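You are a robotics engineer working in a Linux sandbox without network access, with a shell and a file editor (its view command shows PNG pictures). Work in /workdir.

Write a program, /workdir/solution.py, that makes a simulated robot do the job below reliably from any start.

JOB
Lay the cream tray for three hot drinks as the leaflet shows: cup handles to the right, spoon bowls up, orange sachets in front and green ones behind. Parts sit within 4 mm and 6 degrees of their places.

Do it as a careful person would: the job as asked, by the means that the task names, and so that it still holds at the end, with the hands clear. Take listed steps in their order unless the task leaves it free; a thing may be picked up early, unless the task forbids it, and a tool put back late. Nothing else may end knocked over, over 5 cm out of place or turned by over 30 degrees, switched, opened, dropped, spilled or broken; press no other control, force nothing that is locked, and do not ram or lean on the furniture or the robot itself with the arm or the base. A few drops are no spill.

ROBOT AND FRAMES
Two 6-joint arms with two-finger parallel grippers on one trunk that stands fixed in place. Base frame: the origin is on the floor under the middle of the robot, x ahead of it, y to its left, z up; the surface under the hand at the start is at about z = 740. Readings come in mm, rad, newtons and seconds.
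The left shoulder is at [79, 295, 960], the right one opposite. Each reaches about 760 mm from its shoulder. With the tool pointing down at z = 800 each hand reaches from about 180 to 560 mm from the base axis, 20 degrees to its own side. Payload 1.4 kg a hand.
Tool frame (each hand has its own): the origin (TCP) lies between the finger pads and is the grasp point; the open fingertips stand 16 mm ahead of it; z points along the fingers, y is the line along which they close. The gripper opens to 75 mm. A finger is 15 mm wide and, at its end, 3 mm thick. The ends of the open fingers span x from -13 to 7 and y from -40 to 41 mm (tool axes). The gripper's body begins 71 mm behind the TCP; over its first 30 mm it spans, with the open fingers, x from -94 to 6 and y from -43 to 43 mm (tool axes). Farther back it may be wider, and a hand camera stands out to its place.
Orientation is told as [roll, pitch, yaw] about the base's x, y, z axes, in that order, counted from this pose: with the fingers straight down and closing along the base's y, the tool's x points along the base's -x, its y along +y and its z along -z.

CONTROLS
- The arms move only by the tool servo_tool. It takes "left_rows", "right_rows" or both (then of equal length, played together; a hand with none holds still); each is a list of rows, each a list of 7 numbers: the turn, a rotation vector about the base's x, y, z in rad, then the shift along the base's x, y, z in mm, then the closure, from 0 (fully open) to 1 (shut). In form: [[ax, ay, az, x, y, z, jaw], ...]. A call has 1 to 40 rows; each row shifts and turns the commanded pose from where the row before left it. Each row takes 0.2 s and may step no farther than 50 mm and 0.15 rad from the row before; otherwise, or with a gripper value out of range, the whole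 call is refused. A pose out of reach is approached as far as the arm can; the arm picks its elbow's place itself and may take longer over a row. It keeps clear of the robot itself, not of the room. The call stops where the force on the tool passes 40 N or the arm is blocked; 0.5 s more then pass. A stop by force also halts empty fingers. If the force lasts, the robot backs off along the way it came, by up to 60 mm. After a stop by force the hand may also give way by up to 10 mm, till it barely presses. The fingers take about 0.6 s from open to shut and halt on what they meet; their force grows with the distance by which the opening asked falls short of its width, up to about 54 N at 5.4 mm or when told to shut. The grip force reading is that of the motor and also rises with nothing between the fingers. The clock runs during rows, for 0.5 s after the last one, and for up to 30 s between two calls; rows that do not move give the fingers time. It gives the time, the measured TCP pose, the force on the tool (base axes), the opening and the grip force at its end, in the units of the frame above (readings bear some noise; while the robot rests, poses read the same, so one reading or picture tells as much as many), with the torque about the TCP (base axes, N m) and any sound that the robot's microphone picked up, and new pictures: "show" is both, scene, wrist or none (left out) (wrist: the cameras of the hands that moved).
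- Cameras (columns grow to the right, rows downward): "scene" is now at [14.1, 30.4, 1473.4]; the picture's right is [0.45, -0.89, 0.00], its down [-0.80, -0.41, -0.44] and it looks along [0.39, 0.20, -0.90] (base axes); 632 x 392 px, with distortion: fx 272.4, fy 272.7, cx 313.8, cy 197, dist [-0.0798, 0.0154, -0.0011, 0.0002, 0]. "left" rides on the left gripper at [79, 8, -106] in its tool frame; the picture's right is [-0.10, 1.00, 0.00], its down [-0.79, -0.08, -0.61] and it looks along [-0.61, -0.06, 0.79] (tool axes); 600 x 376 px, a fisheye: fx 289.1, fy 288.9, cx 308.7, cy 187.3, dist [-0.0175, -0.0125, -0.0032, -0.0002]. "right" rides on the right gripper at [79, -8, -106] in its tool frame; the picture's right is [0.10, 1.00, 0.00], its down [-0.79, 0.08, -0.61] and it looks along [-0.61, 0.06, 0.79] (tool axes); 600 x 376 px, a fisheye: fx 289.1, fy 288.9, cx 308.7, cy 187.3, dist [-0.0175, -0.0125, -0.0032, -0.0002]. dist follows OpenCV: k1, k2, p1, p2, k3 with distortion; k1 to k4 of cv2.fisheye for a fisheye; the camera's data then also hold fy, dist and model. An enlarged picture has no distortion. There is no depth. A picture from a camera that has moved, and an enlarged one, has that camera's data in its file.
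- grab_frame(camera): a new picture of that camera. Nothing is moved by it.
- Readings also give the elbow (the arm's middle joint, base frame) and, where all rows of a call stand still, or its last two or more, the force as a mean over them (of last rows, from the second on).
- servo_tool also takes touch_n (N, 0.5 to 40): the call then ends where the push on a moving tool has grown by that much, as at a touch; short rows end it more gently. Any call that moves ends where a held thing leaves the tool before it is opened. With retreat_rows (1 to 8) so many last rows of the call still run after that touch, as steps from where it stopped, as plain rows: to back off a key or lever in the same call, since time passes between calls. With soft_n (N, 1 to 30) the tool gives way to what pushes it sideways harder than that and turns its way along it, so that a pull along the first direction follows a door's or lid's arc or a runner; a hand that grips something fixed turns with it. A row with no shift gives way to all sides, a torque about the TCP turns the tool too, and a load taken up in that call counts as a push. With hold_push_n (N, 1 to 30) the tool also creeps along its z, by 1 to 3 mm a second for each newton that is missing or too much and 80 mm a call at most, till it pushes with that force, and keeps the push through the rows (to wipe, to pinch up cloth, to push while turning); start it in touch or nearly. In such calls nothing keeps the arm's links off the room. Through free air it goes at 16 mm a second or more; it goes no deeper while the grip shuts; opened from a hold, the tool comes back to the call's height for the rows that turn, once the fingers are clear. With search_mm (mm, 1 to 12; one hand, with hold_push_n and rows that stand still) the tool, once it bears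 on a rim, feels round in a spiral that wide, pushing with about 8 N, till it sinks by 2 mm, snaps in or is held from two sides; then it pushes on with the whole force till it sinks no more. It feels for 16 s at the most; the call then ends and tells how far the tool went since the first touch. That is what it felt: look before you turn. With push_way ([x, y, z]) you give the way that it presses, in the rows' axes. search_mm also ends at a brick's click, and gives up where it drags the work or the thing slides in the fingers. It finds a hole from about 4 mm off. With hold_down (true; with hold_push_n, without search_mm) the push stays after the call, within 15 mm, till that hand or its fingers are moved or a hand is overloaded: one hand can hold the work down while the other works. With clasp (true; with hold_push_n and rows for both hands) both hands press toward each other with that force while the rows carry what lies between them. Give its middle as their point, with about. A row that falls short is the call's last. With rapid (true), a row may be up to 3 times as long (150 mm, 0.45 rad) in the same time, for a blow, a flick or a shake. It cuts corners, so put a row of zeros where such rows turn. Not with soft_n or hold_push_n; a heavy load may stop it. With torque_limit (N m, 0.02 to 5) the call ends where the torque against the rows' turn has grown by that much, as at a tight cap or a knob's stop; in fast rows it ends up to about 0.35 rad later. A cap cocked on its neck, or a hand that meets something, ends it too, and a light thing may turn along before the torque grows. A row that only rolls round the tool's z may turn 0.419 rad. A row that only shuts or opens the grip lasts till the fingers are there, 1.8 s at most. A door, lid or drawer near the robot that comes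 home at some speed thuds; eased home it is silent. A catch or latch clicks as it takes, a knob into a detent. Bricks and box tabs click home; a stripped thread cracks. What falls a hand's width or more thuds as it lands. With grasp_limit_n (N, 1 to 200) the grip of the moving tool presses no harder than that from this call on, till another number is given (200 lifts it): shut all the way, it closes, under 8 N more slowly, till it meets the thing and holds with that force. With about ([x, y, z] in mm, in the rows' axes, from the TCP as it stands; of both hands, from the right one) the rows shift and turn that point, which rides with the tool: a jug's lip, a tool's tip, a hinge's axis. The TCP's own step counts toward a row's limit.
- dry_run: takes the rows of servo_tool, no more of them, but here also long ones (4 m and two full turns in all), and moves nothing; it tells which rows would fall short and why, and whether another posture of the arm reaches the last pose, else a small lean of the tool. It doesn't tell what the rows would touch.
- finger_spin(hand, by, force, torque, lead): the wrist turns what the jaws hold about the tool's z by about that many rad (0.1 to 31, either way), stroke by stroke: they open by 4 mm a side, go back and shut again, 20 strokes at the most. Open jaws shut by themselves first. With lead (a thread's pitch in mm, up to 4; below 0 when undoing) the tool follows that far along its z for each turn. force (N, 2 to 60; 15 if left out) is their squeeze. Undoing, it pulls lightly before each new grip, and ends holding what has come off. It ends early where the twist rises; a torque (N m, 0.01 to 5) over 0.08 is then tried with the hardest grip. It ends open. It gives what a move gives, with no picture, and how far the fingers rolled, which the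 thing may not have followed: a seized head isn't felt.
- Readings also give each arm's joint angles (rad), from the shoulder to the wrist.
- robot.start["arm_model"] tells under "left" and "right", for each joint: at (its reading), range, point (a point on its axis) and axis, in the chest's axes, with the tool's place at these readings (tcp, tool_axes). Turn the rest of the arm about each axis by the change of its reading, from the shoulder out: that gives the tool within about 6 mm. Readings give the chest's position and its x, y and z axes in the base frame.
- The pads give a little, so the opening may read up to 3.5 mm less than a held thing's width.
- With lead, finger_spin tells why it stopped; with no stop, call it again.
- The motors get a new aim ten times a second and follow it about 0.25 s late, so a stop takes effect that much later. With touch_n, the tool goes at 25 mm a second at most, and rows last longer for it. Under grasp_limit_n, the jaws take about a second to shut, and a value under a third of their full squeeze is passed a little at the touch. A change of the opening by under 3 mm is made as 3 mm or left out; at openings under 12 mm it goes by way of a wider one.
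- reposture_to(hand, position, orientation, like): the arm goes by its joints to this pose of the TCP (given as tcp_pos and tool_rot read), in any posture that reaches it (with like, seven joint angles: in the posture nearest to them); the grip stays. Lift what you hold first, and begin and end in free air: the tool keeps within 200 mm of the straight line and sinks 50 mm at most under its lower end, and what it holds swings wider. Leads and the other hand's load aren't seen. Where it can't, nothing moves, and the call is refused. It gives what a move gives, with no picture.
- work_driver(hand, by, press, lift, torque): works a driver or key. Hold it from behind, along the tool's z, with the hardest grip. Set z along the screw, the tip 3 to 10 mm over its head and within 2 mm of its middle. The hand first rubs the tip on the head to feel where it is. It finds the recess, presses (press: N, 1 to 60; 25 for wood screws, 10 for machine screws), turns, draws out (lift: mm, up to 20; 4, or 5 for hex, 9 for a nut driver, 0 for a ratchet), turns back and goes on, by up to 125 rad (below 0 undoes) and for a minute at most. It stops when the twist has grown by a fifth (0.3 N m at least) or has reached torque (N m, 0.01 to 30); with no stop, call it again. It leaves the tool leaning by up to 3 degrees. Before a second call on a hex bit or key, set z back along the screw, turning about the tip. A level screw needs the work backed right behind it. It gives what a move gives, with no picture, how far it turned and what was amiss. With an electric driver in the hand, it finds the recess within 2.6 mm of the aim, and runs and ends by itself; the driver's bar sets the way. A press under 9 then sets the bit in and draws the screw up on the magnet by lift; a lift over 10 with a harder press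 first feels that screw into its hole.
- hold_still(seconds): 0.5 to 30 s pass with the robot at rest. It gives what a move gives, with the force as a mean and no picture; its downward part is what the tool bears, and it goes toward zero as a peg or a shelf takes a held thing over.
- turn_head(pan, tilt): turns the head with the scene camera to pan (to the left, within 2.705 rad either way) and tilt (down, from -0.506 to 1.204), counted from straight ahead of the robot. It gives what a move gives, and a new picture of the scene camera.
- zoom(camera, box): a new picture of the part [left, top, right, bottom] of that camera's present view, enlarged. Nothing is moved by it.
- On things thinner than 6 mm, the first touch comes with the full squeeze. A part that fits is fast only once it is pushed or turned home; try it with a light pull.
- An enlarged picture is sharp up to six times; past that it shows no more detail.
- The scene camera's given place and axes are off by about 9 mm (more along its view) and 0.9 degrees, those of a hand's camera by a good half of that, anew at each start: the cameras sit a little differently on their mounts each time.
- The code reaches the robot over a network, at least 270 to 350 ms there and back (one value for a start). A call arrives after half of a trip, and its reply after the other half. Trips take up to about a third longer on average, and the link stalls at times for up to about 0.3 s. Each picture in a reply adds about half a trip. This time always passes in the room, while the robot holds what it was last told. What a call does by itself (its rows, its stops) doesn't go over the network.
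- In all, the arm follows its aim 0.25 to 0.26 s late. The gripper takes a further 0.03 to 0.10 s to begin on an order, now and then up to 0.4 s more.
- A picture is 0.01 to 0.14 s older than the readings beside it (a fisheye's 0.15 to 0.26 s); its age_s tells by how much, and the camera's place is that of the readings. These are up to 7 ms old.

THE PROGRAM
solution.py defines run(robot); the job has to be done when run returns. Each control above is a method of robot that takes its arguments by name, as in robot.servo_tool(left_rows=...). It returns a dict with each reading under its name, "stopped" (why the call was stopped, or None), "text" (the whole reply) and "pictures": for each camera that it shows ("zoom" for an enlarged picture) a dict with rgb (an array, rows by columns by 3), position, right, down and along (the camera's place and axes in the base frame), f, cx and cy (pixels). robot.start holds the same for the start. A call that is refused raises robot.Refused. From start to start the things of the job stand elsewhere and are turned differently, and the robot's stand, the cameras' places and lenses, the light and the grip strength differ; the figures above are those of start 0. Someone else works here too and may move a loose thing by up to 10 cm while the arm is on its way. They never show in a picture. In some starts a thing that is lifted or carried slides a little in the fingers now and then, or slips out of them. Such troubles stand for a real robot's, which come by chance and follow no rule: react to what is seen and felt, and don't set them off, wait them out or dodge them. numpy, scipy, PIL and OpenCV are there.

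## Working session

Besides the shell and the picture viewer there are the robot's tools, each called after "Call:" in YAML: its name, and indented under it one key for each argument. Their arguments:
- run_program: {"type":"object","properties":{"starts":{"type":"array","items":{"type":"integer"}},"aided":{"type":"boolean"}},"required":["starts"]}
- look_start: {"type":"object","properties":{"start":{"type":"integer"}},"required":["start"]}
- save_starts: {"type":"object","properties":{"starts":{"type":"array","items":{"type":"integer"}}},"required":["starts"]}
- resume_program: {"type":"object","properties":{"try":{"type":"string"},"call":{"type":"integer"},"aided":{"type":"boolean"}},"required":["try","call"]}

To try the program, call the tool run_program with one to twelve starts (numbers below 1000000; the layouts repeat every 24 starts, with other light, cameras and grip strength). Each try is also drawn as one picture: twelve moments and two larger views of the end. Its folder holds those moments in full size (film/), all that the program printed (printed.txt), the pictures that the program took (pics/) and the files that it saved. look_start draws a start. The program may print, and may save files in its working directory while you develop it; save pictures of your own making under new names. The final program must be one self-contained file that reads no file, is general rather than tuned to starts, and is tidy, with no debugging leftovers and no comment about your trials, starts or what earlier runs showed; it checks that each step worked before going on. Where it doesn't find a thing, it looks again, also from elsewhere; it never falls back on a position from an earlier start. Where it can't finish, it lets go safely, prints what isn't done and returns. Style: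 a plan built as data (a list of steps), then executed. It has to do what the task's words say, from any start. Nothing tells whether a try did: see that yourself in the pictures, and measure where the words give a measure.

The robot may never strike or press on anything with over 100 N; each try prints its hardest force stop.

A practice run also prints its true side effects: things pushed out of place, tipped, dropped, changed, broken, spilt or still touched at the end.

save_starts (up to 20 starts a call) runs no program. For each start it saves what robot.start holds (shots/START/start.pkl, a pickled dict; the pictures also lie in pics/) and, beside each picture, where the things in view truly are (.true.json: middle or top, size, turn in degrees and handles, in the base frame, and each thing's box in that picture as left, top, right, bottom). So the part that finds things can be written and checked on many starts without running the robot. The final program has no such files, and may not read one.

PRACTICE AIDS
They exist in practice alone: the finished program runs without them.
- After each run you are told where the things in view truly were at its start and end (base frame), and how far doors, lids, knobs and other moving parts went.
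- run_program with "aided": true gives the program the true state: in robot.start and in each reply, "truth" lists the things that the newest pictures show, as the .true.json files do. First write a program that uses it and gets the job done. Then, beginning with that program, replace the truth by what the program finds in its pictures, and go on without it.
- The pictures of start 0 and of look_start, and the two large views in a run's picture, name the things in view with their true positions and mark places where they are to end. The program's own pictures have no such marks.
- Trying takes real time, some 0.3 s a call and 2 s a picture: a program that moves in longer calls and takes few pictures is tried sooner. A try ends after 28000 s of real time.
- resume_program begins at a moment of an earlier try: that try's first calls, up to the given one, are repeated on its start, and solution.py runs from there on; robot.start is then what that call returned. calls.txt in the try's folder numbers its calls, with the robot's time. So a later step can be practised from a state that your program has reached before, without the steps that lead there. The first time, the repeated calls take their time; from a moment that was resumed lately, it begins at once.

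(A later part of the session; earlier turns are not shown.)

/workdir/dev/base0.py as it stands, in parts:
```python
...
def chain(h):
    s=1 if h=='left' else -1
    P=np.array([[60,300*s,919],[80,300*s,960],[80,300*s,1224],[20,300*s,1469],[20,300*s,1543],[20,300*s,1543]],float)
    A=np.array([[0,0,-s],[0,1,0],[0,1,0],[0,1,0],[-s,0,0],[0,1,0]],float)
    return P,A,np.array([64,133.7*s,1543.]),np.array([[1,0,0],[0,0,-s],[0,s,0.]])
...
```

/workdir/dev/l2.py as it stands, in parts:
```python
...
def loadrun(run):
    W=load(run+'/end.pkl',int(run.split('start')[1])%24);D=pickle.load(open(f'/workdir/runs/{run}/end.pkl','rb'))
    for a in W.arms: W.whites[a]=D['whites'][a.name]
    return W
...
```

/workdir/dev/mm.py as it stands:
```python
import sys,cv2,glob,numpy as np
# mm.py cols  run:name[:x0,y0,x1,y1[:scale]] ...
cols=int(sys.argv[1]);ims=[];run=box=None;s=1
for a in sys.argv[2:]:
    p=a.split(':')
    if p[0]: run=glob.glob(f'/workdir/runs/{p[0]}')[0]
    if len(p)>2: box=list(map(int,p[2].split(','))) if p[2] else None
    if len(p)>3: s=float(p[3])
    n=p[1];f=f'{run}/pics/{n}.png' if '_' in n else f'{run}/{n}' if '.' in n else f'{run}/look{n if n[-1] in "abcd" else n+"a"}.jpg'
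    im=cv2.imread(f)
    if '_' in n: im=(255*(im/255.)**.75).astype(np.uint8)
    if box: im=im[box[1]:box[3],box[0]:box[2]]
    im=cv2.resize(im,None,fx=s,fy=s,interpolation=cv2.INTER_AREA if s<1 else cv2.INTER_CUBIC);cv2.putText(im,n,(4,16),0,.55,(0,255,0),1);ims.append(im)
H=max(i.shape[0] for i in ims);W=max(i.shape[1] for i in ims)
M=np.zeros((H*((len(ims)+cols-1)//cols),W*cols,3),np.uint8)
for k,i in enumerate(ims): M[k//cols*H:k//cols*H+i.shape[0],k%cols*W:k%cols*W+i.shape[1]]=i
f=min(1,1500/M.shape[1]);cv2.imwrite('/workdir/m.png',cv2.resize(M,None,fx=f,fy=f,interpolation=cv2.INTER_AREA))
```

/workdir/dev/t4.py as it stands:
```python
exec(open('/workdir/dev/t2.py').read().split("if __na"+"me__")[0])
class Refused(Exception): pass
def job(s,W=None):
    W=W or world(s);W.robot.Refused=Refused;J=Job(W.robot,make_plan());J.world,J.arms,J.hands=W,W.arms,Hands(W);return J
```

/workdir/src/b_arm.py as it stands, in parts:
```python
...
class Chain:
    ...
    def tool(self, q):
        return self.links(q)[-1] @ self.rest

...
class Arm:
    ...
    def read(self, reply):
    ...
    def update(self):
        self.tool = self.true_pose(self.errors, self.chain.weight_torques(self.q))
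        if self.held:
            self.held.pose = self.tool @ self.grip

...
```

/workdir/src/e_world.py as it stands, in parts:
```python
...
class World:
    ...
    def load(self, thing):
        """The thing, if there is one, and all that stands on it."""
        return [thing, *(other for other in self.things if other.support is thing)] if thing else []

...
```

Call:
run_program:
  starts: [209,211,213,214,216]

```text
start 209: the program ran to its end; ended at 2868 s after 1571 calls; force stops 0; side effects: none; picture: runs/043_start209/film.png
truly, at the start (base frame, mm): cream guest tray middle [420.0, 270.0, 768.0], turned -90.0 degrees; red saucer middle [365.0, 715.0, 759.0], turned 119.0 degrees; red cup middle [366.0, 5.0, 775.0], turned 60.0 degrees; green saucer middle [569.0, 580.0, 757.0], turned -16.0 degrees; green cup middle [266.0, -118.0, 775.0], turned -15.0 degrees; blue saucer middle [265.0, 555.0, 759.0], turned -90.0 degrees; blue cup middle [267.0, 0.0, 775.0], turned 10.0 degrees; small mesh holder middle [501.0, 717.0, 785.0], turned -171.0 degrees; little spoon middle [443.0, -162.0, 814.0], turned -90.0 degrees; little spoon middle [485.0, -162.0, 814.0], turned -90.0 degrees; little spoon middle [527.0, -162.0, 814.0], turned -90.0 degrees; green sachet middle [498.0, -77.0, 794.0], turned -90.0 degrees; green sachet middle [471.0, -7.0, 794.0], turned -90.0 degrees; purple sachet middle [525.0, -7.0, 794.0], turned -90.0 degrees; purple sachet middle [471.0, -77.0, 794.0], turned -90.0 degrees; orange sachet middle [525.0, -77.0, 794.0], turned -90.0 degrees
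truly, at the end (base frame, mm): cream guest tray middle [420.0, 270.0, 768.0], turned -90.0 degrees; red saucer middle [359.0, 397.0, 763.0], turned 44.0 degrees; red cup middle [359.0, 384.0, 784.0], turned -90.0 degrees; green saucer middle [358.0, 269.0, 763.0], turned -88.0 degrees; green cup middle [360.0, 257.0, 784.0], turned -91.0 degrees; blue saucer middle [358.0, 141.0, 763.0], turned -135.0 degrees; blue cup middle [359.0, 131.0, 784.0], turned -88.0 degrees; small mesh holder middle [492.0, 418.0, 789.0], turned 149.0 degrees; little spoon middle [513.0, 418.0, 818.0], turned -90.0 degrees; little spoon middle [483.0, 404.0, 818.0], turned 150.0 degrees; little spoon middle [481.0, 435.0, 818.0], turned 29.0 degrees; green sachet middle [519.0, 324.0, 795.0], turned -90.0 degrees; green sachet middle [519.0, 256.0, 795.0], turned -90.0 degrees; purple sachet middle [492.0, 325.0, 795.0], turned -90.0 degrees; purple sachet middle [492.0, 255.0, 795.0], turned -90.0 degrees; orange sachet middle [466.0, 327.0, 795.0], turned -90.0 degrees
gsac 0.6/0.4; psac 0.3/0.5; osac 0.3/1.0; gsac 0.8/0.5; psac 0.3/0.8; osac 0.9/1.2; osac 1.0/1.3; hhol 1.7/0.5; sspo 2.5/2.6; sspo 2.5/2.1; sspo 1.4/1.4; sspo 0.1/0.8; hhol 0.8/0.2; sspo 2.0/1.5; sspo 2.0/1.9; wjar 0.4/0.0; yjar 1.6/0.0; wlid 1.7/0.0; ylid 0.9/0.0; bsau 1.3/0.0; gsau 1.5/0.0; rsau 1.7/0.0; rcup 1.2/0.0; gcup 1.8/0.6; bcup 1.2/1.2; rcup 1.4/0.1 calls 1571 clock 2860.8

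start 211: the program ran to its end; ended at 1838 s after 591 calls; force stops 0; side effects: none; picture: runs/043_start211/film.png
truly, at the start (base frame, mm): cream guest tray middle [469.0, 240.0, 768.0], turned -89.0 degrees; red saucer middle [480.0, 780.0, 750.0], turned -91.0 degrees; red cup middle [417.0, -25.0, 775.0], turned 61.0 degrees; green saucer middle [502.0, 512.0, 759.0], turned 92.0 degrees; green cup middle [319.0, -149.0, 775.0], turned -14.0 degrees; blue saucer middle [311.0, 524.0, 759.0], turned -89.0 degrees; blue cup middle [318.0, -31.0, 775.0], turned 11.0 degrees; small mesh holder middle [700.0, 599.0, 776.0], turned -66.0 degrees; little spoon middle [496.0, -191.0, 814.0], turned -89.0 degrees; little spoon middle [538.0, -191.0, 814.0], turned -89.0 degrees; little spoon middle [580.0, -191.0, 814.0], turned -89.0 degrees; green sachet middle [550.0, -106.0, 794.0], turned -89.0 degrees; green sachet middle [522.0, -36.0, 794.0], turned -89.0 degrees; purple sachet middle [576.0, -36.0, 794.0], turned -89.0 degrees; purple sachet middle [523.0, -106.0, 794.0], turned -89.0 degrees; orange sachet middle [577.0, -106.0, 794.0], turned -89.0 degrees
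truly, at the end (base frame, mm): cream guest tray middle [465.0, 241.0, 768.0], turned -90.0 degrees; red saucer middle [480.0, 780.0, 750.0], turned -91.0 degrees; red cup middle [417.0, -25.0, 775.0], turned 61.0 degrees; green saucer middle [502.0, 512.0, 759.0], turned 92.0 degrees; green cup middle [319.0, -149.0, 775.0], turned -14.0 degrees; blue saucer middle [311.0, 524.0, 759.0], turned -89.0 degrees; blue cup middle [318.0, -31.0, 775.0], turned 11.0 degrees; small mesh holder middle [700.0, 599.0, 776.0], turned -66.0 degrees; little spoon middle [496.0, -191.0, 814.0], turned -89.0 degrees; little spoon middle [538.0, -191.0, 814.0], turned -89.0 degrees; little spoon middle [580.0, -190.0, 814.0], turned -89.0 degrees; green sachet middle [543.0, -69.0, 794.0], turned -88.0 degrees; green sachet middle [558.0, 233.0, 804.0], turned 67.0 degrees; purple sachet middle [569.0, 0.0, 794.0], turned -89.0 degrees; purple sachet middle [516.0, -70.0, 794.0], turned -88.0 degrees; orange sachet middle [570.0, -68.0, 794.0], turned -88.0 degrees
Not done: green sachet on the tray
Not done: purple sachet on the tray
Not done: orange sachet on the tray
Not done: green sachet on the tray
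Not done: purple sachet on the tray
Not done: orange sachet on the tray
Not done: holder on the tray
Not done: spoon on the holder
Not done: spoon on the holder
Not done: spoon on the holder
Not done: white jar on the tray
Not done: yellow jar on the tray
Not done: white lid on the white jar
Not done: yellow lid on the yellow jar
Not done: blue saucer on the tray
Not done: green saucer on the tray
Not done: red saucer on the tray
Not done: red cup on the red saucer
Not done: green cup on the green saucer
Not done: blue cup on the blue saucer
<the green sachet is not where it should be>; <the green sachet is not where it should be>; <the green sachet is not where it should be>; <MOVED purple sachet >; <FOUND purple sachet True>; <MOVED orange sachet >; <FOUND orange sachet True>; <MOVED green sachet >; <FOUND green sachet True>; <MOVED orange sachet >; <FOUND orange sachet True>; <the purple sachet has been moved>; <FOUND purple sachet True>; <the green sachet is not where it should be>; <MOVED green sachet >; <FOUND green sachet True>; <FOUND green sachet False>; <FOUND green sachet False>; <FOUND green sachet False>; <FOUND green sachet False>; <FOUND green sachet False>; <FOUND green sachet True>; <FOUND green sachet True> calls 591 clock 1798.7

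start 213: the program ran to its end; ended at 2451 s after 1340 calls; force stops 0; side effects: none; picture: runs/043_start213/film.png
truly, at the start (base frame, mm): cream guest tray middle [420.0, 270.0, 768.0], turned -90.0 degrees; red saucer middle [360.0, 665.0, 759.0], turned -90.0 degrees; red cup middle [366.0, 5.0, 775.0], turned 60.0 degrees; green saucer middle [485.0, 560.0, 759.0], turned -90.0 degrees; green cup middle [266.0, -118.0, 775.0], turned -15.0 degrees; blue saucer middle [265.0, 555.0, 759.0], turned -90.0 degrees; blue cup middle [267.0, 0.0, 775.0], turned 10.0 degrees; small mesh holder middle [726.0, 599.0, 776.0], turned 44.0 degrees; little spoon middle [444.0, -162.0, 814.0], turned -90.0 degrees; little spoon middle [486.0, -162.0, 814.0], turned -90.0 degrees; little spoon middle [528.0, -162.0, 814.0], turned -90.0 degrees; green sachet middle [498.0, -77.0, 794.0], turned -90.0 degrees; green sachet middle [471.0, -7.0, 794.0], turned -90.0 degrees; purple sachet middle [525.0, -7.0, 794.0], turned -90.0 degrees; purple sachet middle [471.0, -77.0, 794.0], turned -90.0 degrees; orange sachet middle [525.0, -77.0, 794.0], turned -90.0 degrees
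truly, at the end (base frame, mm): cream guest tray middle [420.0, 270.0, 768.0], turned -90.0 degrees; red saucer middle [358.0, 398.0, 763.0], turned -165.0 degrees; red cup middle [358.0, 385.0, 784.0], turned -91.0 degrees; green saucer middle [358.0, 270.0, 763.0], turned 164.0 degrees; green cup middle [358.0, 258.0, 784.0], turned -91.0 degrees; blue saucer middle [358.0, 142.0, 763.0], turned -135.0 degrees; blue cup middle [358.0, 132.0, 784.0], turned -89.0 degrees; small mesh holder middle [493.0, 419.0, 789.0], turned 31.0 degrees; little spoon middle [511.0, 419.0, 818.0], turned -88.0 degrees; little spoon middle [484.0, 404.0, 818.0], turned 153.0 degrees; little spoon middle [483.0, 436.0, 818.0], turned 31.0 degrees; green sachet middle [520.0, 327.0, 795.0], turned -90.0 degrees; green sachet middle [519.0, 255.0, 795.0], turned -90.0 degrees; purple sachet middle [492.0, 326.0, 795.0], turned -90.0 degrees; purple sachet middle [492.0, 256.0, 795.0], turned -90.0 degrees; orange sachet middle [465.0, 326.0, 795.0], turned -90.0 degrees
<MOVED red cup >; <FOUND red cup True>; gsac 0.8/0.5; psac 0.3/0.3; osac 0.5/0.7; gsac 0.7/0.6; psac 0.4/0.6; osac 1.1/1.3; osac 0.3/0.6; hhol 1.6/0.6; sspo 3.8/3.1; sspo 0.3/1.8; sspo 2.4/2.0; sspo 1.4/1.7; wjar 0.7/0.0; yjar 0.9/0.0; wlid 1.1/0.0; ylid 1.0/0.0; bsau 1.5/0.0; gsau 1.3/0.0; rsau 0.6/0.0; rcup 1.0/0.1; gcup 0.4/0.6; bcup 1.9/1.2 calls 1340 clock 2443.9

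start 214: the program ran to its end; ended at 3201 s after 1697 calls; force stops 0; side effects: none; picture: runs/043_start214/film.png
truly, at the start (base frame, mm): cream guest tray middle [470.0, 133.0, 768.0], turned -90.0 degrees; red saucer middle [380.0, 605.0, 757.0], turned -128.0 degrees; red cup middle [415.0, -132.0, 775.0], turned 60.0 degrees; green saucer middle [536.0, 423.0, 759.0], turned -90.0 degrees; green cup middle [315.0, -255.0, 775.0], turned -15.0 degrees; blue saucer middle [374.0, 422.0, 759.0], turned -122.0 degrees; blue cup middle [316.0, -136.0, 775.0], turned 10.0 degrees; small mesh holder middle [625.0, 537.0, 783.0], turned 69.0 degrees; little spoon middle [492.0, -299.0, 814.0], turned -90.0 degrees; little spoon middle [534.0, -299.0, 814.0], turned -90.0 degrees; little spoon middle [576.0, -299.0, 814.0], turned -90.0 degrees; green sachet middle [547.0, -214.0, 794.0], turned -90.0 degrees; green sachet middle [520.0, -144.0, 794.0], turned -90.0 degrees; purple sachet middle [574.0, -144.0, 794.0], turned -90.0 degrees; purple sachet middle [520.0, -214.0, 794.0], turned -90.0 degrees; orange sachet middle [574.0, -214.0, 794.0], turned -90.0 degrees
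truly, at the end (base frame, mm): cream guest tray middle [470.0, 133.0, 768.0], turned -90.0 degrees; red saucer middle [407.0, 261.0, 764.0], turned 173.0 degrees; red cup middle [408.0, 248.0, 784.0], turned -91.0 degrees; green saucer middle [408.0, 133.0, 763.0], turned -151.0 degrees; green cup middle [406.0, 122.0, 784.0], turned -92.0 degrees; blue saucer middle [408.0, 5.0, 763.0], turned -137.0 degrees; blue cup middle [407.0, -6.0, 784.0], turned -91.0 degrees; small mesh holder middle [543.0, 281.0, 789.0], turned 29.0 degrees; little spoon middle [565.0, 281.0, 818.0], turned -90.0 degrees; little spoon middle [532.0, 264.0, 818.0], turned 147.0 degrees; little spoon middle [534.0, 299.0, 818.0], turned 30.0 degrees; green sachet middle [568.0, 188.0, 795.0], turned -90.0 degrees; green sachet middle [568.0, 118.0, 795.0], turned -90.0 degrees; purple sachet middle [542.0, 189.0, 795.0], turned -90.0 degrees; purple sachet middle [541.0, 118.0, 795.0], turned -90.0 degrees; orange sachet middle [515.0, 189.0, 795.0], turned -90.0 degrees
gsac 0.5/0.2; psac 0.7/0.6; osac 0.1/0.5; gsac 0.2/0.3; gsac 0.7/0.5; psac 0.7/0.8; osac 0.5/0.8; osac 0.4/0.8; hhol 1.3/0.7; sspo 3.4/7.5; sspo 1.7/1.5; sspo 1.0/1.6; sspo 0.8/0.9; hhol 0.9/0.3; sspo 2.1/2.4; sspo 3.6/2.5; sspo 1.9/1.9; wjar 0.7/0.0; yjar 1.1/0.0; wlid 0.5/0.0; ylid 1.2/0.0; bsau 0.9/0.0; gsau 0.4/0.0; rsau 0.2/0.0; rcup 1.5/0.2; gcup 1.0/1.0; <the blue cup is not where it should be>; <FOUND blue cup True>; bcup 0.4/0.1 calls 1697 clock 3193.8

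start 216: the program ran to its end; ended at 2647 s after 1412 calls; force stops 0; side effects: none; picture: runs/043_start216/film.png
truly, at the start (base frame, mm): cream guest tray middle [420.0, 270.0, 768.0], turned -90.0 degrees; red saucer middle [387.0, 739.0, 757.0], turned -95.0 degrees; red cup middle [366.0, 5.0, 775.0], turned 60.0 degrees; green saucer middle [498.0, 553.0, 759.0], turned 105.0 degrees; green cup middle [266.0, -118.0, 775.0], turned -15.0 degrees; blue saucer middle [265.0, 555.0, 759.0], turned -90.0 degrees; blue cup middle [267.0, 0.0, 775.0], turned 10.0 degrees; small mesh holder middle [594.0, 785.0, 776.0], turned 174.0 degrees; little spoon middle [444.0, -162.0, 814.0], turned -90.0 degrees; little spoon middle [486.0, -162.0, 814.0], turned -90.0 degrees; little spoon middle [528.0, -162.0, 814.0], turned -90.0 degrees; green sachet middle [498.0, -77.0, 794.0], turned -90.0 degrees; green sachet middle [471.0, -7.0, 794.0], turned -90.0 degrees; purple sachet middle [525.0, -7.0, 794.0], turned -90.0 degrees; purple sachet middle [471.0, -77.0, 794.0], turned -90.0 degrees; orange sachet middle [525.0, -77.0, 794.0], turned -90.0 degrees
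truly, at the end (base frame, mm): cream guest tray middle [420.0, 270.0, 768.0], turned -90.0 degrees; red saucer middle [358.0, 398.0, 763.0], turned 160.0 degrees; red cup middle [356.0, 386.0, 784.0], turned -90.0 degrees; green saucer middle [358.0, 271.0, 763.0], turned 16.0 degrees; green cup middle [358.0, 259.0, 784.0], turned -91.0 degrees; blue saucer middle [357.0, 142.0, 763.0], turned -135.0 degrees; blue cup middle [357.0, 132.0, 784.0], turned -90.0 degrees; small mesh holder middle [492.0, 420.0, 789.0], turned 150.0 degrees; little spoon middle [512.0, 419.0, 818.0], turned -91.0 degrees; little spoon middle [483.0, 402.0, 818.0], turned 151.0 degrees; little spoon middle [483.0, 437.0, 818.0], turned 30.0 degrees; green sachet middle [519.0, 327.0, 795.0], turned -90.0 degrees; green sachet middle [519.0, 256.0, 795.0], turned -90.0 degrees; purple sachet middle [492.0, 325.0, 795.0], turned -90.0 degrees; purple sachet middle [492.0, 256.0, 795.0], turned -90.0 degrees; orange sachet middle [465.0, 327.0, 795.0], turned -90.0 degrees
gsac 0.4/0.4; psac 0.1/0.4; osac 1.8/2.6; gsac 0.7/0.8; gsac 1.0/0.8; psac 0.4/0.4; osac 0.8/1.0; osac 1.0/1.1; hhol 1.4/0.8; sspo 1.9/1.8; sspo 1.1/0.8; sspo 0.6/0.8; sspo 0.9/2.7; wjar 1.8/0.0; <the yellow jar is not where it should be>; <FOUND yellow jar True>; yjar 1.0/0.0; wlid 1.2/0.0; ylid 0.4/0.0; bsau 1.4/0.0; gsau 0.8/0.0; rsau 1.0/0.0; rcup 1.4/0.1; gcup 0.6/0.6; bcup 1.4/0.4 calls 1412 clock 2641.7
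```

```bash
cd /workdir; head -110 runs/043_start211/log.txt | cut -c1-230
```

```text
plate -1.0 -0.0
  way 1
fingers [ 7.9  0.5 -7.7 -0.1 -0.0  0.0] 1 0.93
L001! c28 cam[-4.0 -2.0 -2.1 -1.2 -3.2 -0.8] tray 0.98/570
  way 1
fingers [ 0.0 -0.1 -0.1 -0.0  0.0 -0.0] 1 0.89
L002 c30 cam[-0.1 1.0 0.2 -0.0 -0.1 0.2] tray 0.97/477
  way 1
fingers [ 0.0 -0.0 -0.0 -0.0 -0.0 -0.0] 1 0.95
L003 c32 cam[0.3 0.8 -0.4 0.2 0.2 0.3] tray 0.99/552
  way 1
fingers [-0.0 -0.0 -0.0 -0.0  0.0 -0.0] 1 0.9
L004 c34 cam[-0.7 -0.1 1.3 0.1 -0.1 -0.1] tray 0.96/584
  way 1
fingers [ 0.0 -0.0 -0.0 -0.0  0.0 -0.0] 1 0.93
L005 c36 cam[-0.1 -0.1 -0.0 -0.1 -0.1 0.1] tray 0.96/514
  way 1
fingers [ 0.0 -0.0 -0.0 -0.0  0.0 -0.0] 1 0.96
L006 c38 cam[-0.1 -0.2 0.2 0.1 -0.0 0.0] tray 0.95/532
  way 1
  way 2
fingers [ 2.2  6.1 -2.9 -0.2 -0.0  0.1] 1 0.9
L007! c41 cam[9.1 3.0 4.1 -0.9 -3.0 4.4] tray 0.98/514
  way 1
fingers [ 0.1 -0.0  0.1 -0.0 -0.0  0.0] 1 0.87
L008 c43 cam[-0.3 0.2 -0.4 -0.1 -0.3 -0.2] tray 0.96/526
  way 1
fingers [ 0.0 -0.0  0.0 -0.0 -0.0  0.0] 1 0.92
L009 c45 cam[0.3 -0.3 0.2 -0.0 -0.0 0.0] tray 0.96/551
  way 2
doubts
===== green sachet 1 call 48 clock 116.1 cpu 30
route green sachet 11.3 left True False
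  way 1
L010 c52 cam[-0.2 0.2 -0.5 0.1 0.1 -0.0] gsac 0.96/51 [-0.1 -0.1 -0.0 -0.0 0.2 0.0] bbox 0.99/138 [0.0 -0.0 -0.1 -0.0 0.0 -0.0] tray 0.96/255
doubts
L011 c55 cam[-0.2 -0.3 0.1 0.0 -0.0 -0.0] gsac 0.00/0 [0.0 0.0 0.0 0.0 0.0 0.0] bbox 0.99/77 [0.2 0.2 -0.0 -0.0 -0.0 0.1] tray 0.50/5
  approach [ 0.1 -0.1 -1.4 -0.1  0.1 -0.1]
L012 c63 cam[0.0 0.6 -0.2 0.0 -0.0 0.0] gsac 0.00/0 [-0.0 -0.0 -0.0 -0.0 -0.0 -0.0] bbox 0.95/88 [0.1 -0.2 -0.1 -0.0 -0.0 -0.1] tray 1.00/15
  at [ 0.1 -0.1  0.4  0.7  1.8  0.8] [-0.9  1.0  0.5]
  width 5.6
L013! c74 cam[2.0 0.3 0.1 0.1 -0.2 0.1] gsac 0.00/0 [0.0 0.0 0.0 0.0 0.0 0.0] tray 0.00/0
  put cost 5.68 [inf 7.5 5.7]
  way 2 271.23 287.74
L014 c77 cam[-0.0 0.3 0.3 0.0 0.0 -0.0] gsac 0.98/61 [-1.5 0.0 0.5 -0.0 -0.2 0.0] tray 0.98/798
doubts
L015 c84 cam[0.1 0.1 0.0 -0.0 -0.0 0.0] gsac 0.92/63 [-0.4 0.0 0.1 -0.0 0.1 -0.0] tray 0.96/849
  lower 40.4 [ 0.1  0.2 -0.9  0.0  0.3  0.1] [ 0.2 -0.5 -0.9]
  at rim [-0.2  0.5  0.8  0.0  0.6  0.1]
L016 c101 cam[-0.1 -0.8 0.8 -0.1 0.0 0.0] gsac 0.00/0 [0.0 0.0 0.0 0.0 0.0 0.0] tray 0.88/360
  lower 0 [-0.2  3.6 -3.6  2.4  1.8  0.3] [-3.3 -0.8  5.2]
L017! c111 cam[0.2 -0.2 -0.1 0.0 -0.0 0.1] gsac 0.97/67 [3.9 -0.0 3.0 -0.0 -9.5 0.0] tray 0.93/848
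  lower 40.4 [-5.9 11.0  3.0  9.4  0.5  1.8] [-2.1 -0.1  0.6]
  at rim [ 0.1 -0.3 -0.6  0.1  0.4  0.3]
L018 c120 cam[-0.0 -1.6 0.3 -0.2 0.1 0.1] gsac 0.00/0 [0.0 0.0 0.0 0.0 0.0 0.0] tray 0.74/360
  lower 0 [ -0.5  16.7 -14.0   4.6   4.2   1.0] [-3.5 -4.0  5.8]
L019! c129 cam[-0.5 0.8 -0.4 0.1 0.0 0.0] gsac 0.37/67 [-0.1 0.0 -0.3 -0.0 -0.5 0.0] tray 0.95/852
TROUBLE Trouble('the green sachet is not where it should be') call 129 carry_out:2718 put:2385 line_up:2364 watch:2358 watch:2247
doubts bsau 0.00/0 hhol 0.00/0
  put cost 4.92 [inf 4.9 inf]
  way 1 7.2 7.2
L020! c141 cam[-0.4 0.7 -0.6 0.1 0.1 -0.0] gsac 0.38/71 [-4.4 -0.0 4.3 -0.0 -9.3 -0.0] tray 0.97/819
TROUBLE again Trouble('the green sachet is not where it should be') call 141 attempt:2733 put:2383 watch:2358 watch:2247
  put cost 11.77 [ inf  inf 11.8]
  way 1 276.9 276.9
L021!!! c151 cam[-0.7 0.0 -0.5 0.0 0.1 -0.0] bbox 0.99/137 [-1.7 1.1 -0.3 -0.0 -0.0 0.2] gsac 0.52/42 [-0.1 0.0 -0.0 -0.0 0.1 0.0] tray 0.98/261
doubts
L022! c158 cam[0.3 0.4 -0.2 0.0 -0.0 0.0] gsac 0.67/51 [-6.6 -0.0 4.6 0.0 -4.5 -0.0] tray 0.95/221
  lower 40.8 [-3.0 14.4 -0.8  4.5  0.3  0.9] [-2.8  1.3 -0.8]
  at rim [ 0.0  0.1 -0.2  0.7 -0.4 -0.2]
L023! c170 cam[-0.7 -0.1 -0.2 -0.0 0.0 -0.0] gsac 0.00/0 [-0.0 -0.0 -0.0 -0.0 -0.0 -0.0] tray 0.00/15
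  lower 0 [-2.5  9.0 -7.8  3.9  2.6  0.6] [-1.9 -1.7  4.1]
L024! c180 cam[0.0 -0.2 0.1 -0.0 -0.0 -0.0] gsac 0.65/48 [-0.3 -0.0 0.2 0.0 -0.5 -0.0] tray 0.95/220
  lower 40.8 [-3.2  2.6 -1.6  0.7  1.2 -0.1] [-3.3  1.9  0.0]
  at rim [ 0.2  0.5 -0.1  0.4  1.0 -0.0]
L025! c194 cam[0.8 0.5 -0.2 0.0 -0.0 -0.0] gsac 0.00/0 [-0.0 -0.0 -0.0 -0.0 -0.0 -0.0] tray 1.00/22
  lower 0 [-2.5 -0.7  1.8  0.6  1.3 -0.3] [-1.4  0.3  0.6]
L026! c205 cam[0.9 -0.4 0.1 -0.0 -0.0 0.0] gsac 0.59/56 [5.6 -0.0 3.1 0.0 3.9 -0.0] tray 0.96/214
  lower 40.8 [-4.4 -9.3  4.9 -4.4  0.2 -0.7] [-0.8  1.1  0.1]
  at rim [-0.7 -0.1 -1.2 -0.3  0.0 -0.1]
L027! c220 cam[0.3 0.3 -0.0 0.0 -0.0 -0.0] gsac 0.00/0 [0.0 0.0 0.0 0.0 0.0 0.0] tray 1.00/17
  lower 0 [ 0.0 -1.1  2.5 -0.2  0.6 -0.0] [-3.5  1.5 -1.2]
  released -30.0
L028! c229 cam[-0.6 -0.1 -0.3 0.0 0.1 -0.0] gsac 0.38/52 [-0.3 0.0 -0.0 -0.7 -1.6 0.3] tray 0.94/213
TROUBLE again Trouble('the green sachet is not where it should be') call 229 attempt:2733 put:2396 leave:2427 watch:2247
  way 1
measure L029 green sachet 0.41/51 mine 49.6 -276.5 44.9 0.8 0.0 
doubts gsac 0.53/51 psac 0.18/51 psac 0.12/51
MOVED purple sachet 0.12
  sought at purple sachet [ 519.4 -108.2  752.9] 0.22
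sighting purple sachet [550.1   6.2 757.0] 90.0 0.7
sighting purple sachet [543.5  -1.8 795.6] 105.0 0.72
FOUND purple sachet True [544.3   0.6 795.7] 107.19 [ 517.1 -107.8  752.9]
doubts osac 0.46/28 osac 0.39/28
MOVED orange sachet 0.39
  sought at orange sachet [ 516.4 -107.3  752.9] 0.23
  sought at orange sachet [544.4 -37.4 752.9] 0.52
sighting orange sachet [555.5 -83.7 757.0] 90.0 0.02
sighting orange sachet [560.1 208.3 795.6] 105.0 0.67
sighting orange sachet [663.2 170.4 761.0] 70.0 0.48
FOUND orange sachet True [559.6 206.0 796.0] 105.47 [542.5 -37.7 752.9]
doubts gsac 0.39/51 gsac 0.27/51
MOVED green sachet 0.27
  sought at green sachet [ 516.4 -107.3  752.9] 0.0
  sought at green sachet [543.3 -37.4 752.9] 0.67
  sought at green sachet [ 544.1 -108.3  752.9] 0.19
sighting green sachet [546.0  33.8 757.0] 90.0 0.0
sighting green sachet [515.6  35.1 757.0] 90.0 0.0
sighting green sachet [512.0  36.7 761.0] 70.0 0.07
FOUND green sachet True [543.3 -37.4 752.9] 0.29 [ 544.7 -107.2  752.9]
```

View /workdir/runs/043_start211/film.png

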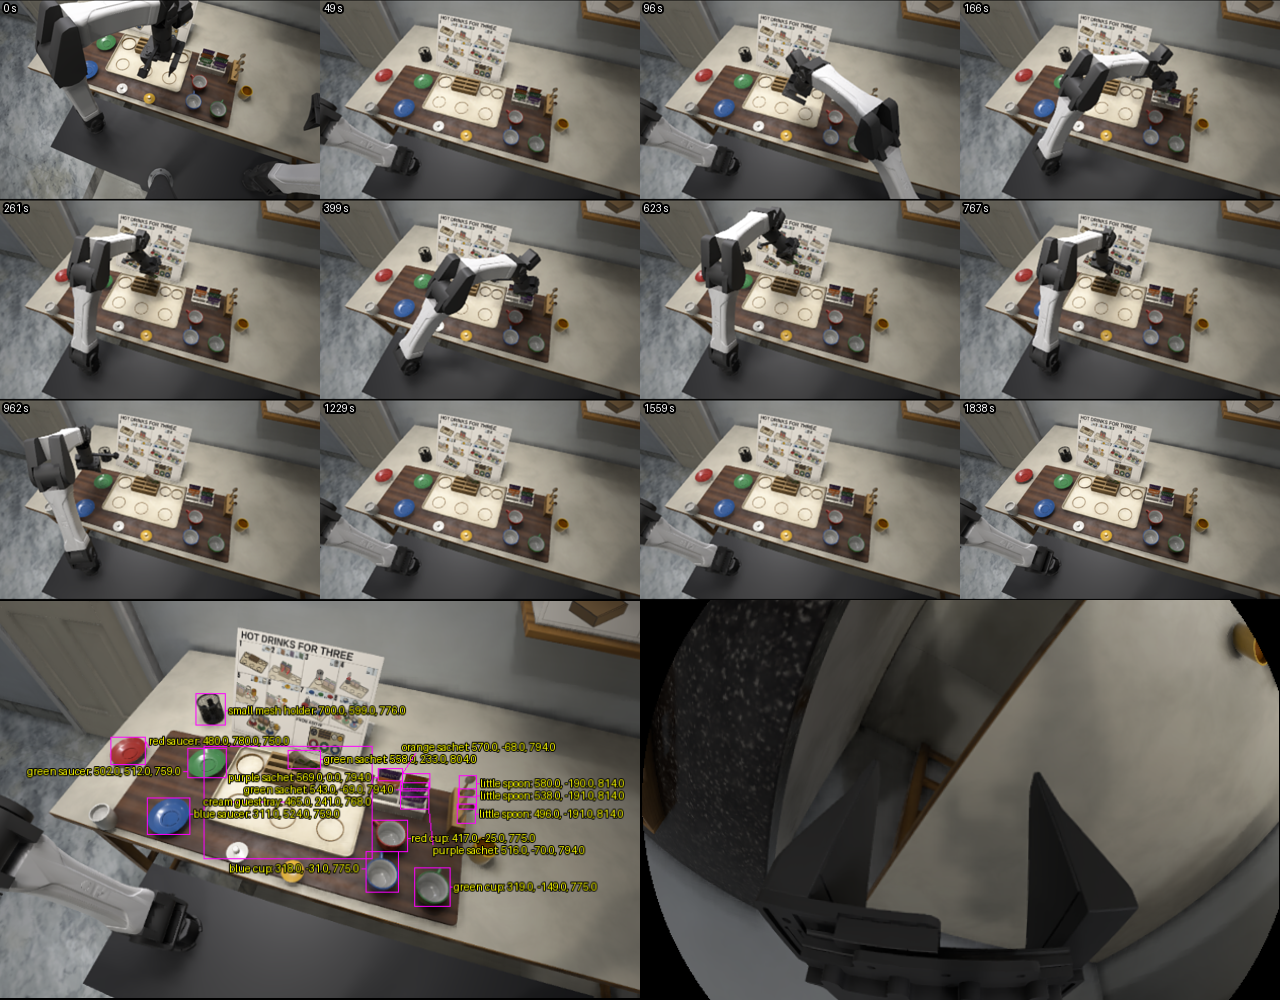

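```bash
cd /workdir; R=043_start211; python3 dev/mm.py 3 $R:014a:200,0,700,400 $R:015a:200,0,700,400 $R:015b:200,100,700,500 $R:016a:200,0,700,400 $R:017a:200,0,700,400 $R:017b:200,100,700,500 $R:018a:200,0,700,400 $R:019a:200,0,700,400 $R:019b:200,100,700,500
cat > dev/q3.py <<'E'
exec(open('/workdir/dev/l2.py').read().split("if __name__")[0])
run=sys.argv[1];W=loadrun(run);F=np.load(f'/workdir/runs/{run}/forces.npy')
for r in F:
    if int(sys.argv[2])<=r[0]<=int(sys.argv[3]):
        a=W.arms[int(1-r[1])];q=np.delete(r[2:9],2)
        a.q=q;a.reading=a.chain.tool(q);a.update()
        print(int(r[0]),a.tool[:3,3],a.tool[:3,2],q,r[9:])
E
python3 dev/q3.py $R 82 130
```

```text
82 [550.6  225.24 861.22] [ 0.18 -0.65 -0.74] [-0.    0.78  1.3   0.88  0.87 -1.56] [-0.5 -1.1  0. ]
83 [550.6  225.24 861.22] [ 0.18 -0.65 -0.74] [-0.    0.78  1.3   0.88  0.87 -1.56] [ 0.2 -0.5 -0.9]
85 [550.57 224.94 858.63] [ 0.17 -0.66 -0.73] [-0.    0.79  1.29  0.88  0.87 -1.55] [-2.6 -0.1 -0.1]
86 [552.02 224.95 856.67] [ 0.18 -0.66 -0.73] [-0.    0.79  1.3   0.87  0.87 -1.55] [ 0.2  0.4 -0.1]
87 [551.81 224.95 855.71] [ 0.17 -0.66 -0.73] [-0.    0.79  1.3   0.87  0.87 -1.55] [1.2 0.4 0.8]
88 [551.37 224.44 856.09] [ 0.17 -0.66 -0.73] [-0.    0.79  1.3   0.87  0.87 -1.55] [1.6 0.7 0.3]
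89 [550.94 224.44 855.31] [ 0.17 -0.66 -0.73] [-0.    0.79  1.3   0.87  0.87 -1.55] [ 2.   0.4 -0.4]
90 [550.61 224.94 850.66] [ 0.17 -0.66 -0.74] [-0.    0.8   1.3   0.86  0.87 -1.55] [-1.5  0.1  0.5]
91 [555.2  224.48 846.17] [ 0.15 -0.66 -0.74] [-0.    0.84  1.24  0.9   0.87 -1.55] [-3.7 -0.8  0.7]
92 [556.22 225.   840.7 ] [ 0.14 -0.66 -0.74] [-0.    0.87  1.2   0.94  0.87 -1.55] [-0.4 -0.4  0. ]
93 [557.86 225.02 834.87] [ 0.11 -0.66 -0.75] [-0.    0.92  1.13  0.99  0.87 -1.55] [-3.5  0.1 -0.2]
94 [560.12 225.04 829.08] [ 0.09 -0.66 -0.75] [-0.    0.97  1.06  1.04  0.87 -1.56] [-2.7 -0.8  0. ]
95 [562.25 223.98 826.18] [ 0.07 -0.66 -0.75] [-0.    1.02  0.98  1.1   0.86 -1.55] [-3.1 -0.4  2.1]
96 [562.21 225.   825.92] [ 0.07 -0.66 -0.75] [-0.01  1.02  0.98  1.1   0.86 -1.56] [-0.5 -0.1  2.4]
97 [560.63 222.96 825.17] [ 0.07 -0.68 -0.73] [-0.01  1.01  1.    1.09  0.84 -1.56] [2.8 1.6 5.9]
98 [560.49 225.19 825.05] [ 0.07 -0.68 -0.73] [-0.01  1.01  1.    1.09  0.84 -1.56] [1.8 0.4 5.5]
99 [561.03 225.91 825.49] [ 0.07 -0.68 -0.73] [-0.01  1.01  1.    1.09  0.84 -1.57] [-0.6 -1.3  4.1]
100 [561.26 225.87 823.6 ] [ 0.05 -0.68 -0.73] [-0.02  1.04  0.95  1.14  0.83 -1.58] [-3.9 -0.6  6.1]
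101 [561.8  225.88 824.12] [ 0.06 -0.68 -0.73] [-0.02  1.04  0.95  1.14  0.83 -1.58] [-3.3 -0.8  5.2]
102 [558.84 228.68 827.77] [ 0.11 -0.68 -0.73] [-0.02  0.94  1.13  0.99  0.84 -1.59] [ 2.5 -1.4  0.2]
103 [550.12 233.8  842.13] [ 0.14 -0.66 -0.74] [-0.02  0.85  1.25  0.93  0.86 -1.59] [ 3.4 -0.1 -0.8]
104 [545.26 230.07 855.27] [ 0.15 -0.66 -0.74] [-0.02  0.8   1.28  0.92  0.86 -1.58] [ 2.1 -0.5 -0.2]
105 [549.96 227.17 867.96] [ 0.17 -0.66 -0.73] [-0.01  0.78  1.27  0.92  0.86 -1.58] [ 0.6  1.3 -1.7]
106 [548.86 222.72 875.09] [ 0.18 -0.66 -0.73] [ 0.    0.75  1.29  0.9   0.87 -1.54] [ 1.   0.9 -0.6]
107 [549.95 224.72 873.23] [ 0.18 -0.65 -0.73] [-0.    0.76  1.29  0.9   0.87 -1.54] [-2.4  0.2  0.9]
108 [550.89 225.23 867.25] [ 0.18 -0.65 -0.73] [-0.    0.76  1.3   0.88  0.87 -1.55] [-0.2  0.2  0.9]
109 [552.24 224.75 860.45] [ 0.18 -0.65 -0.73] [-0.    0.79  1.29  0.88  0.87 -1.55] [-3.2 -1.6  0.6]
110 [552.24 224.75 860.45] [ 0.18 -0.65 -0.73] [-0.    0.79  1.29  0.88  0.87 -1.55] [-2.1 -0.1  0.6]
112 [545.12 223.69 859.23] [ 0.18 -0.52 -0.83] [ 0.06  0.74  1.33  0.87  1.05 -1.5 ] [-0.9 -0.7 -1.8]
113 [549.59 223.77 863.64] [ 0.2  -0.52 -0.83] [ 0.06  0.74  1.31  0.87  1.05 -1.5 ] [-1.5 -0.4  0.7]
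114 [546.38 223.95 860.34] [ 0.19 -0.52 -0.83] [ 0.06  0.74  1.32  0.87  1.05 -1.5 ] [-0.2 -0.7  0. ]
115 [547.1  223.41 858.25] [ 0.18 -0.52 -0.83] [ 0.06  0.75  1.31  0.87  1.05 -1.49] [-2.3  0.6 -0.1]
116 [552.61 222.   852.69] [ 0.17 -0.53 -0.83] [ 0.06  0.8   1.25  0.9   1.03 -1.49] [-3.1 -0.5  2.7]
117 [554.27 218.43 848.62] [ 0.15 -0.54 -0.83] [ 0.06  0.83  1.2   0.94  1.02 -1.49] [-4.4 -1.   2.4]
118 [554.14 216.43 842.92] [ 0.12 -0.56 -0.82] [ 0.05  0.87  1.15  0.98  0.99 -1.5 ] [-3.5 -3.6  4.3]
119 [555.86 215.41 839.07] [ 0.09 -0.58 -0.81] [ 0.05  0.92  1.09  1.03  0.97 -1.51] [-3.5 -5.6  6. ]
120 [555.86 215.41 839.07] [ 0.09 -0.58 -0.81] [ 0.05  0.92  1.09  1.03  0.97 -1.51] [-3.5 -4.   5.8]
121 [548.95 228.15 845.05] [ 0.13 -0.57 -0.81] [ 0.03  0.83  1.22  0.95  0.98 -1.54] [ 3.5 -2.8  2.9]
122 [547.37 242.59 854.77] [ 0.16 -0.52 -0.84] [ 0.02  0.79  1.26  0.94  1.04 -1.54] [ 3.  -0.5 -0.6]
123 [547.22 232.6  870.33] [ 0.17 -0.52 -0.83] [ 0.04  0.75  1.26  0.95  1.04 -1.52] [ 0.6 -0.2 -0.8]
124 [541.73 223.82 878.65] [ 0.2  -0.51 -0.83] [ 0.06  0.69  1.33  0.89  1.06 -1.49] [ 1.6  0.3 -0.8]
125 [546.81 223.53 878.91] [ 0.21 -0.51 -0.83] [ 0.06  0.7   1.31  0.89  1.06 -1.49] [-1.3 -0.3  0.7]
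126 [546.64 224.55 870.57] [ 0.21 -0.51 -0.83] [ 0.06  0.72  1.33  0.87  1.06 -1.49] [-2.   0.6  0.7]
127 [547.19 223.53 866.18] [ 0.2  -0.51 -0.83] [ 0.06  0.73  1.33  0.86  1.06 -1.49] [-0.8  0.8  1. ]
128 [547.42 223.52 866.24] [ 0.2  -0.51 -0.83] [ 0.06  0.73  1.33  0.86  1.06 -1.49] [0.1 0.6 0.2]
130 [ 164.87 -578.7   979.05] [-0.01 -0.03 -1.  ] [-1.2   0.24  1.56  1.33  1.57 -0.01] [ 0.6 -0.4  0.4]
```

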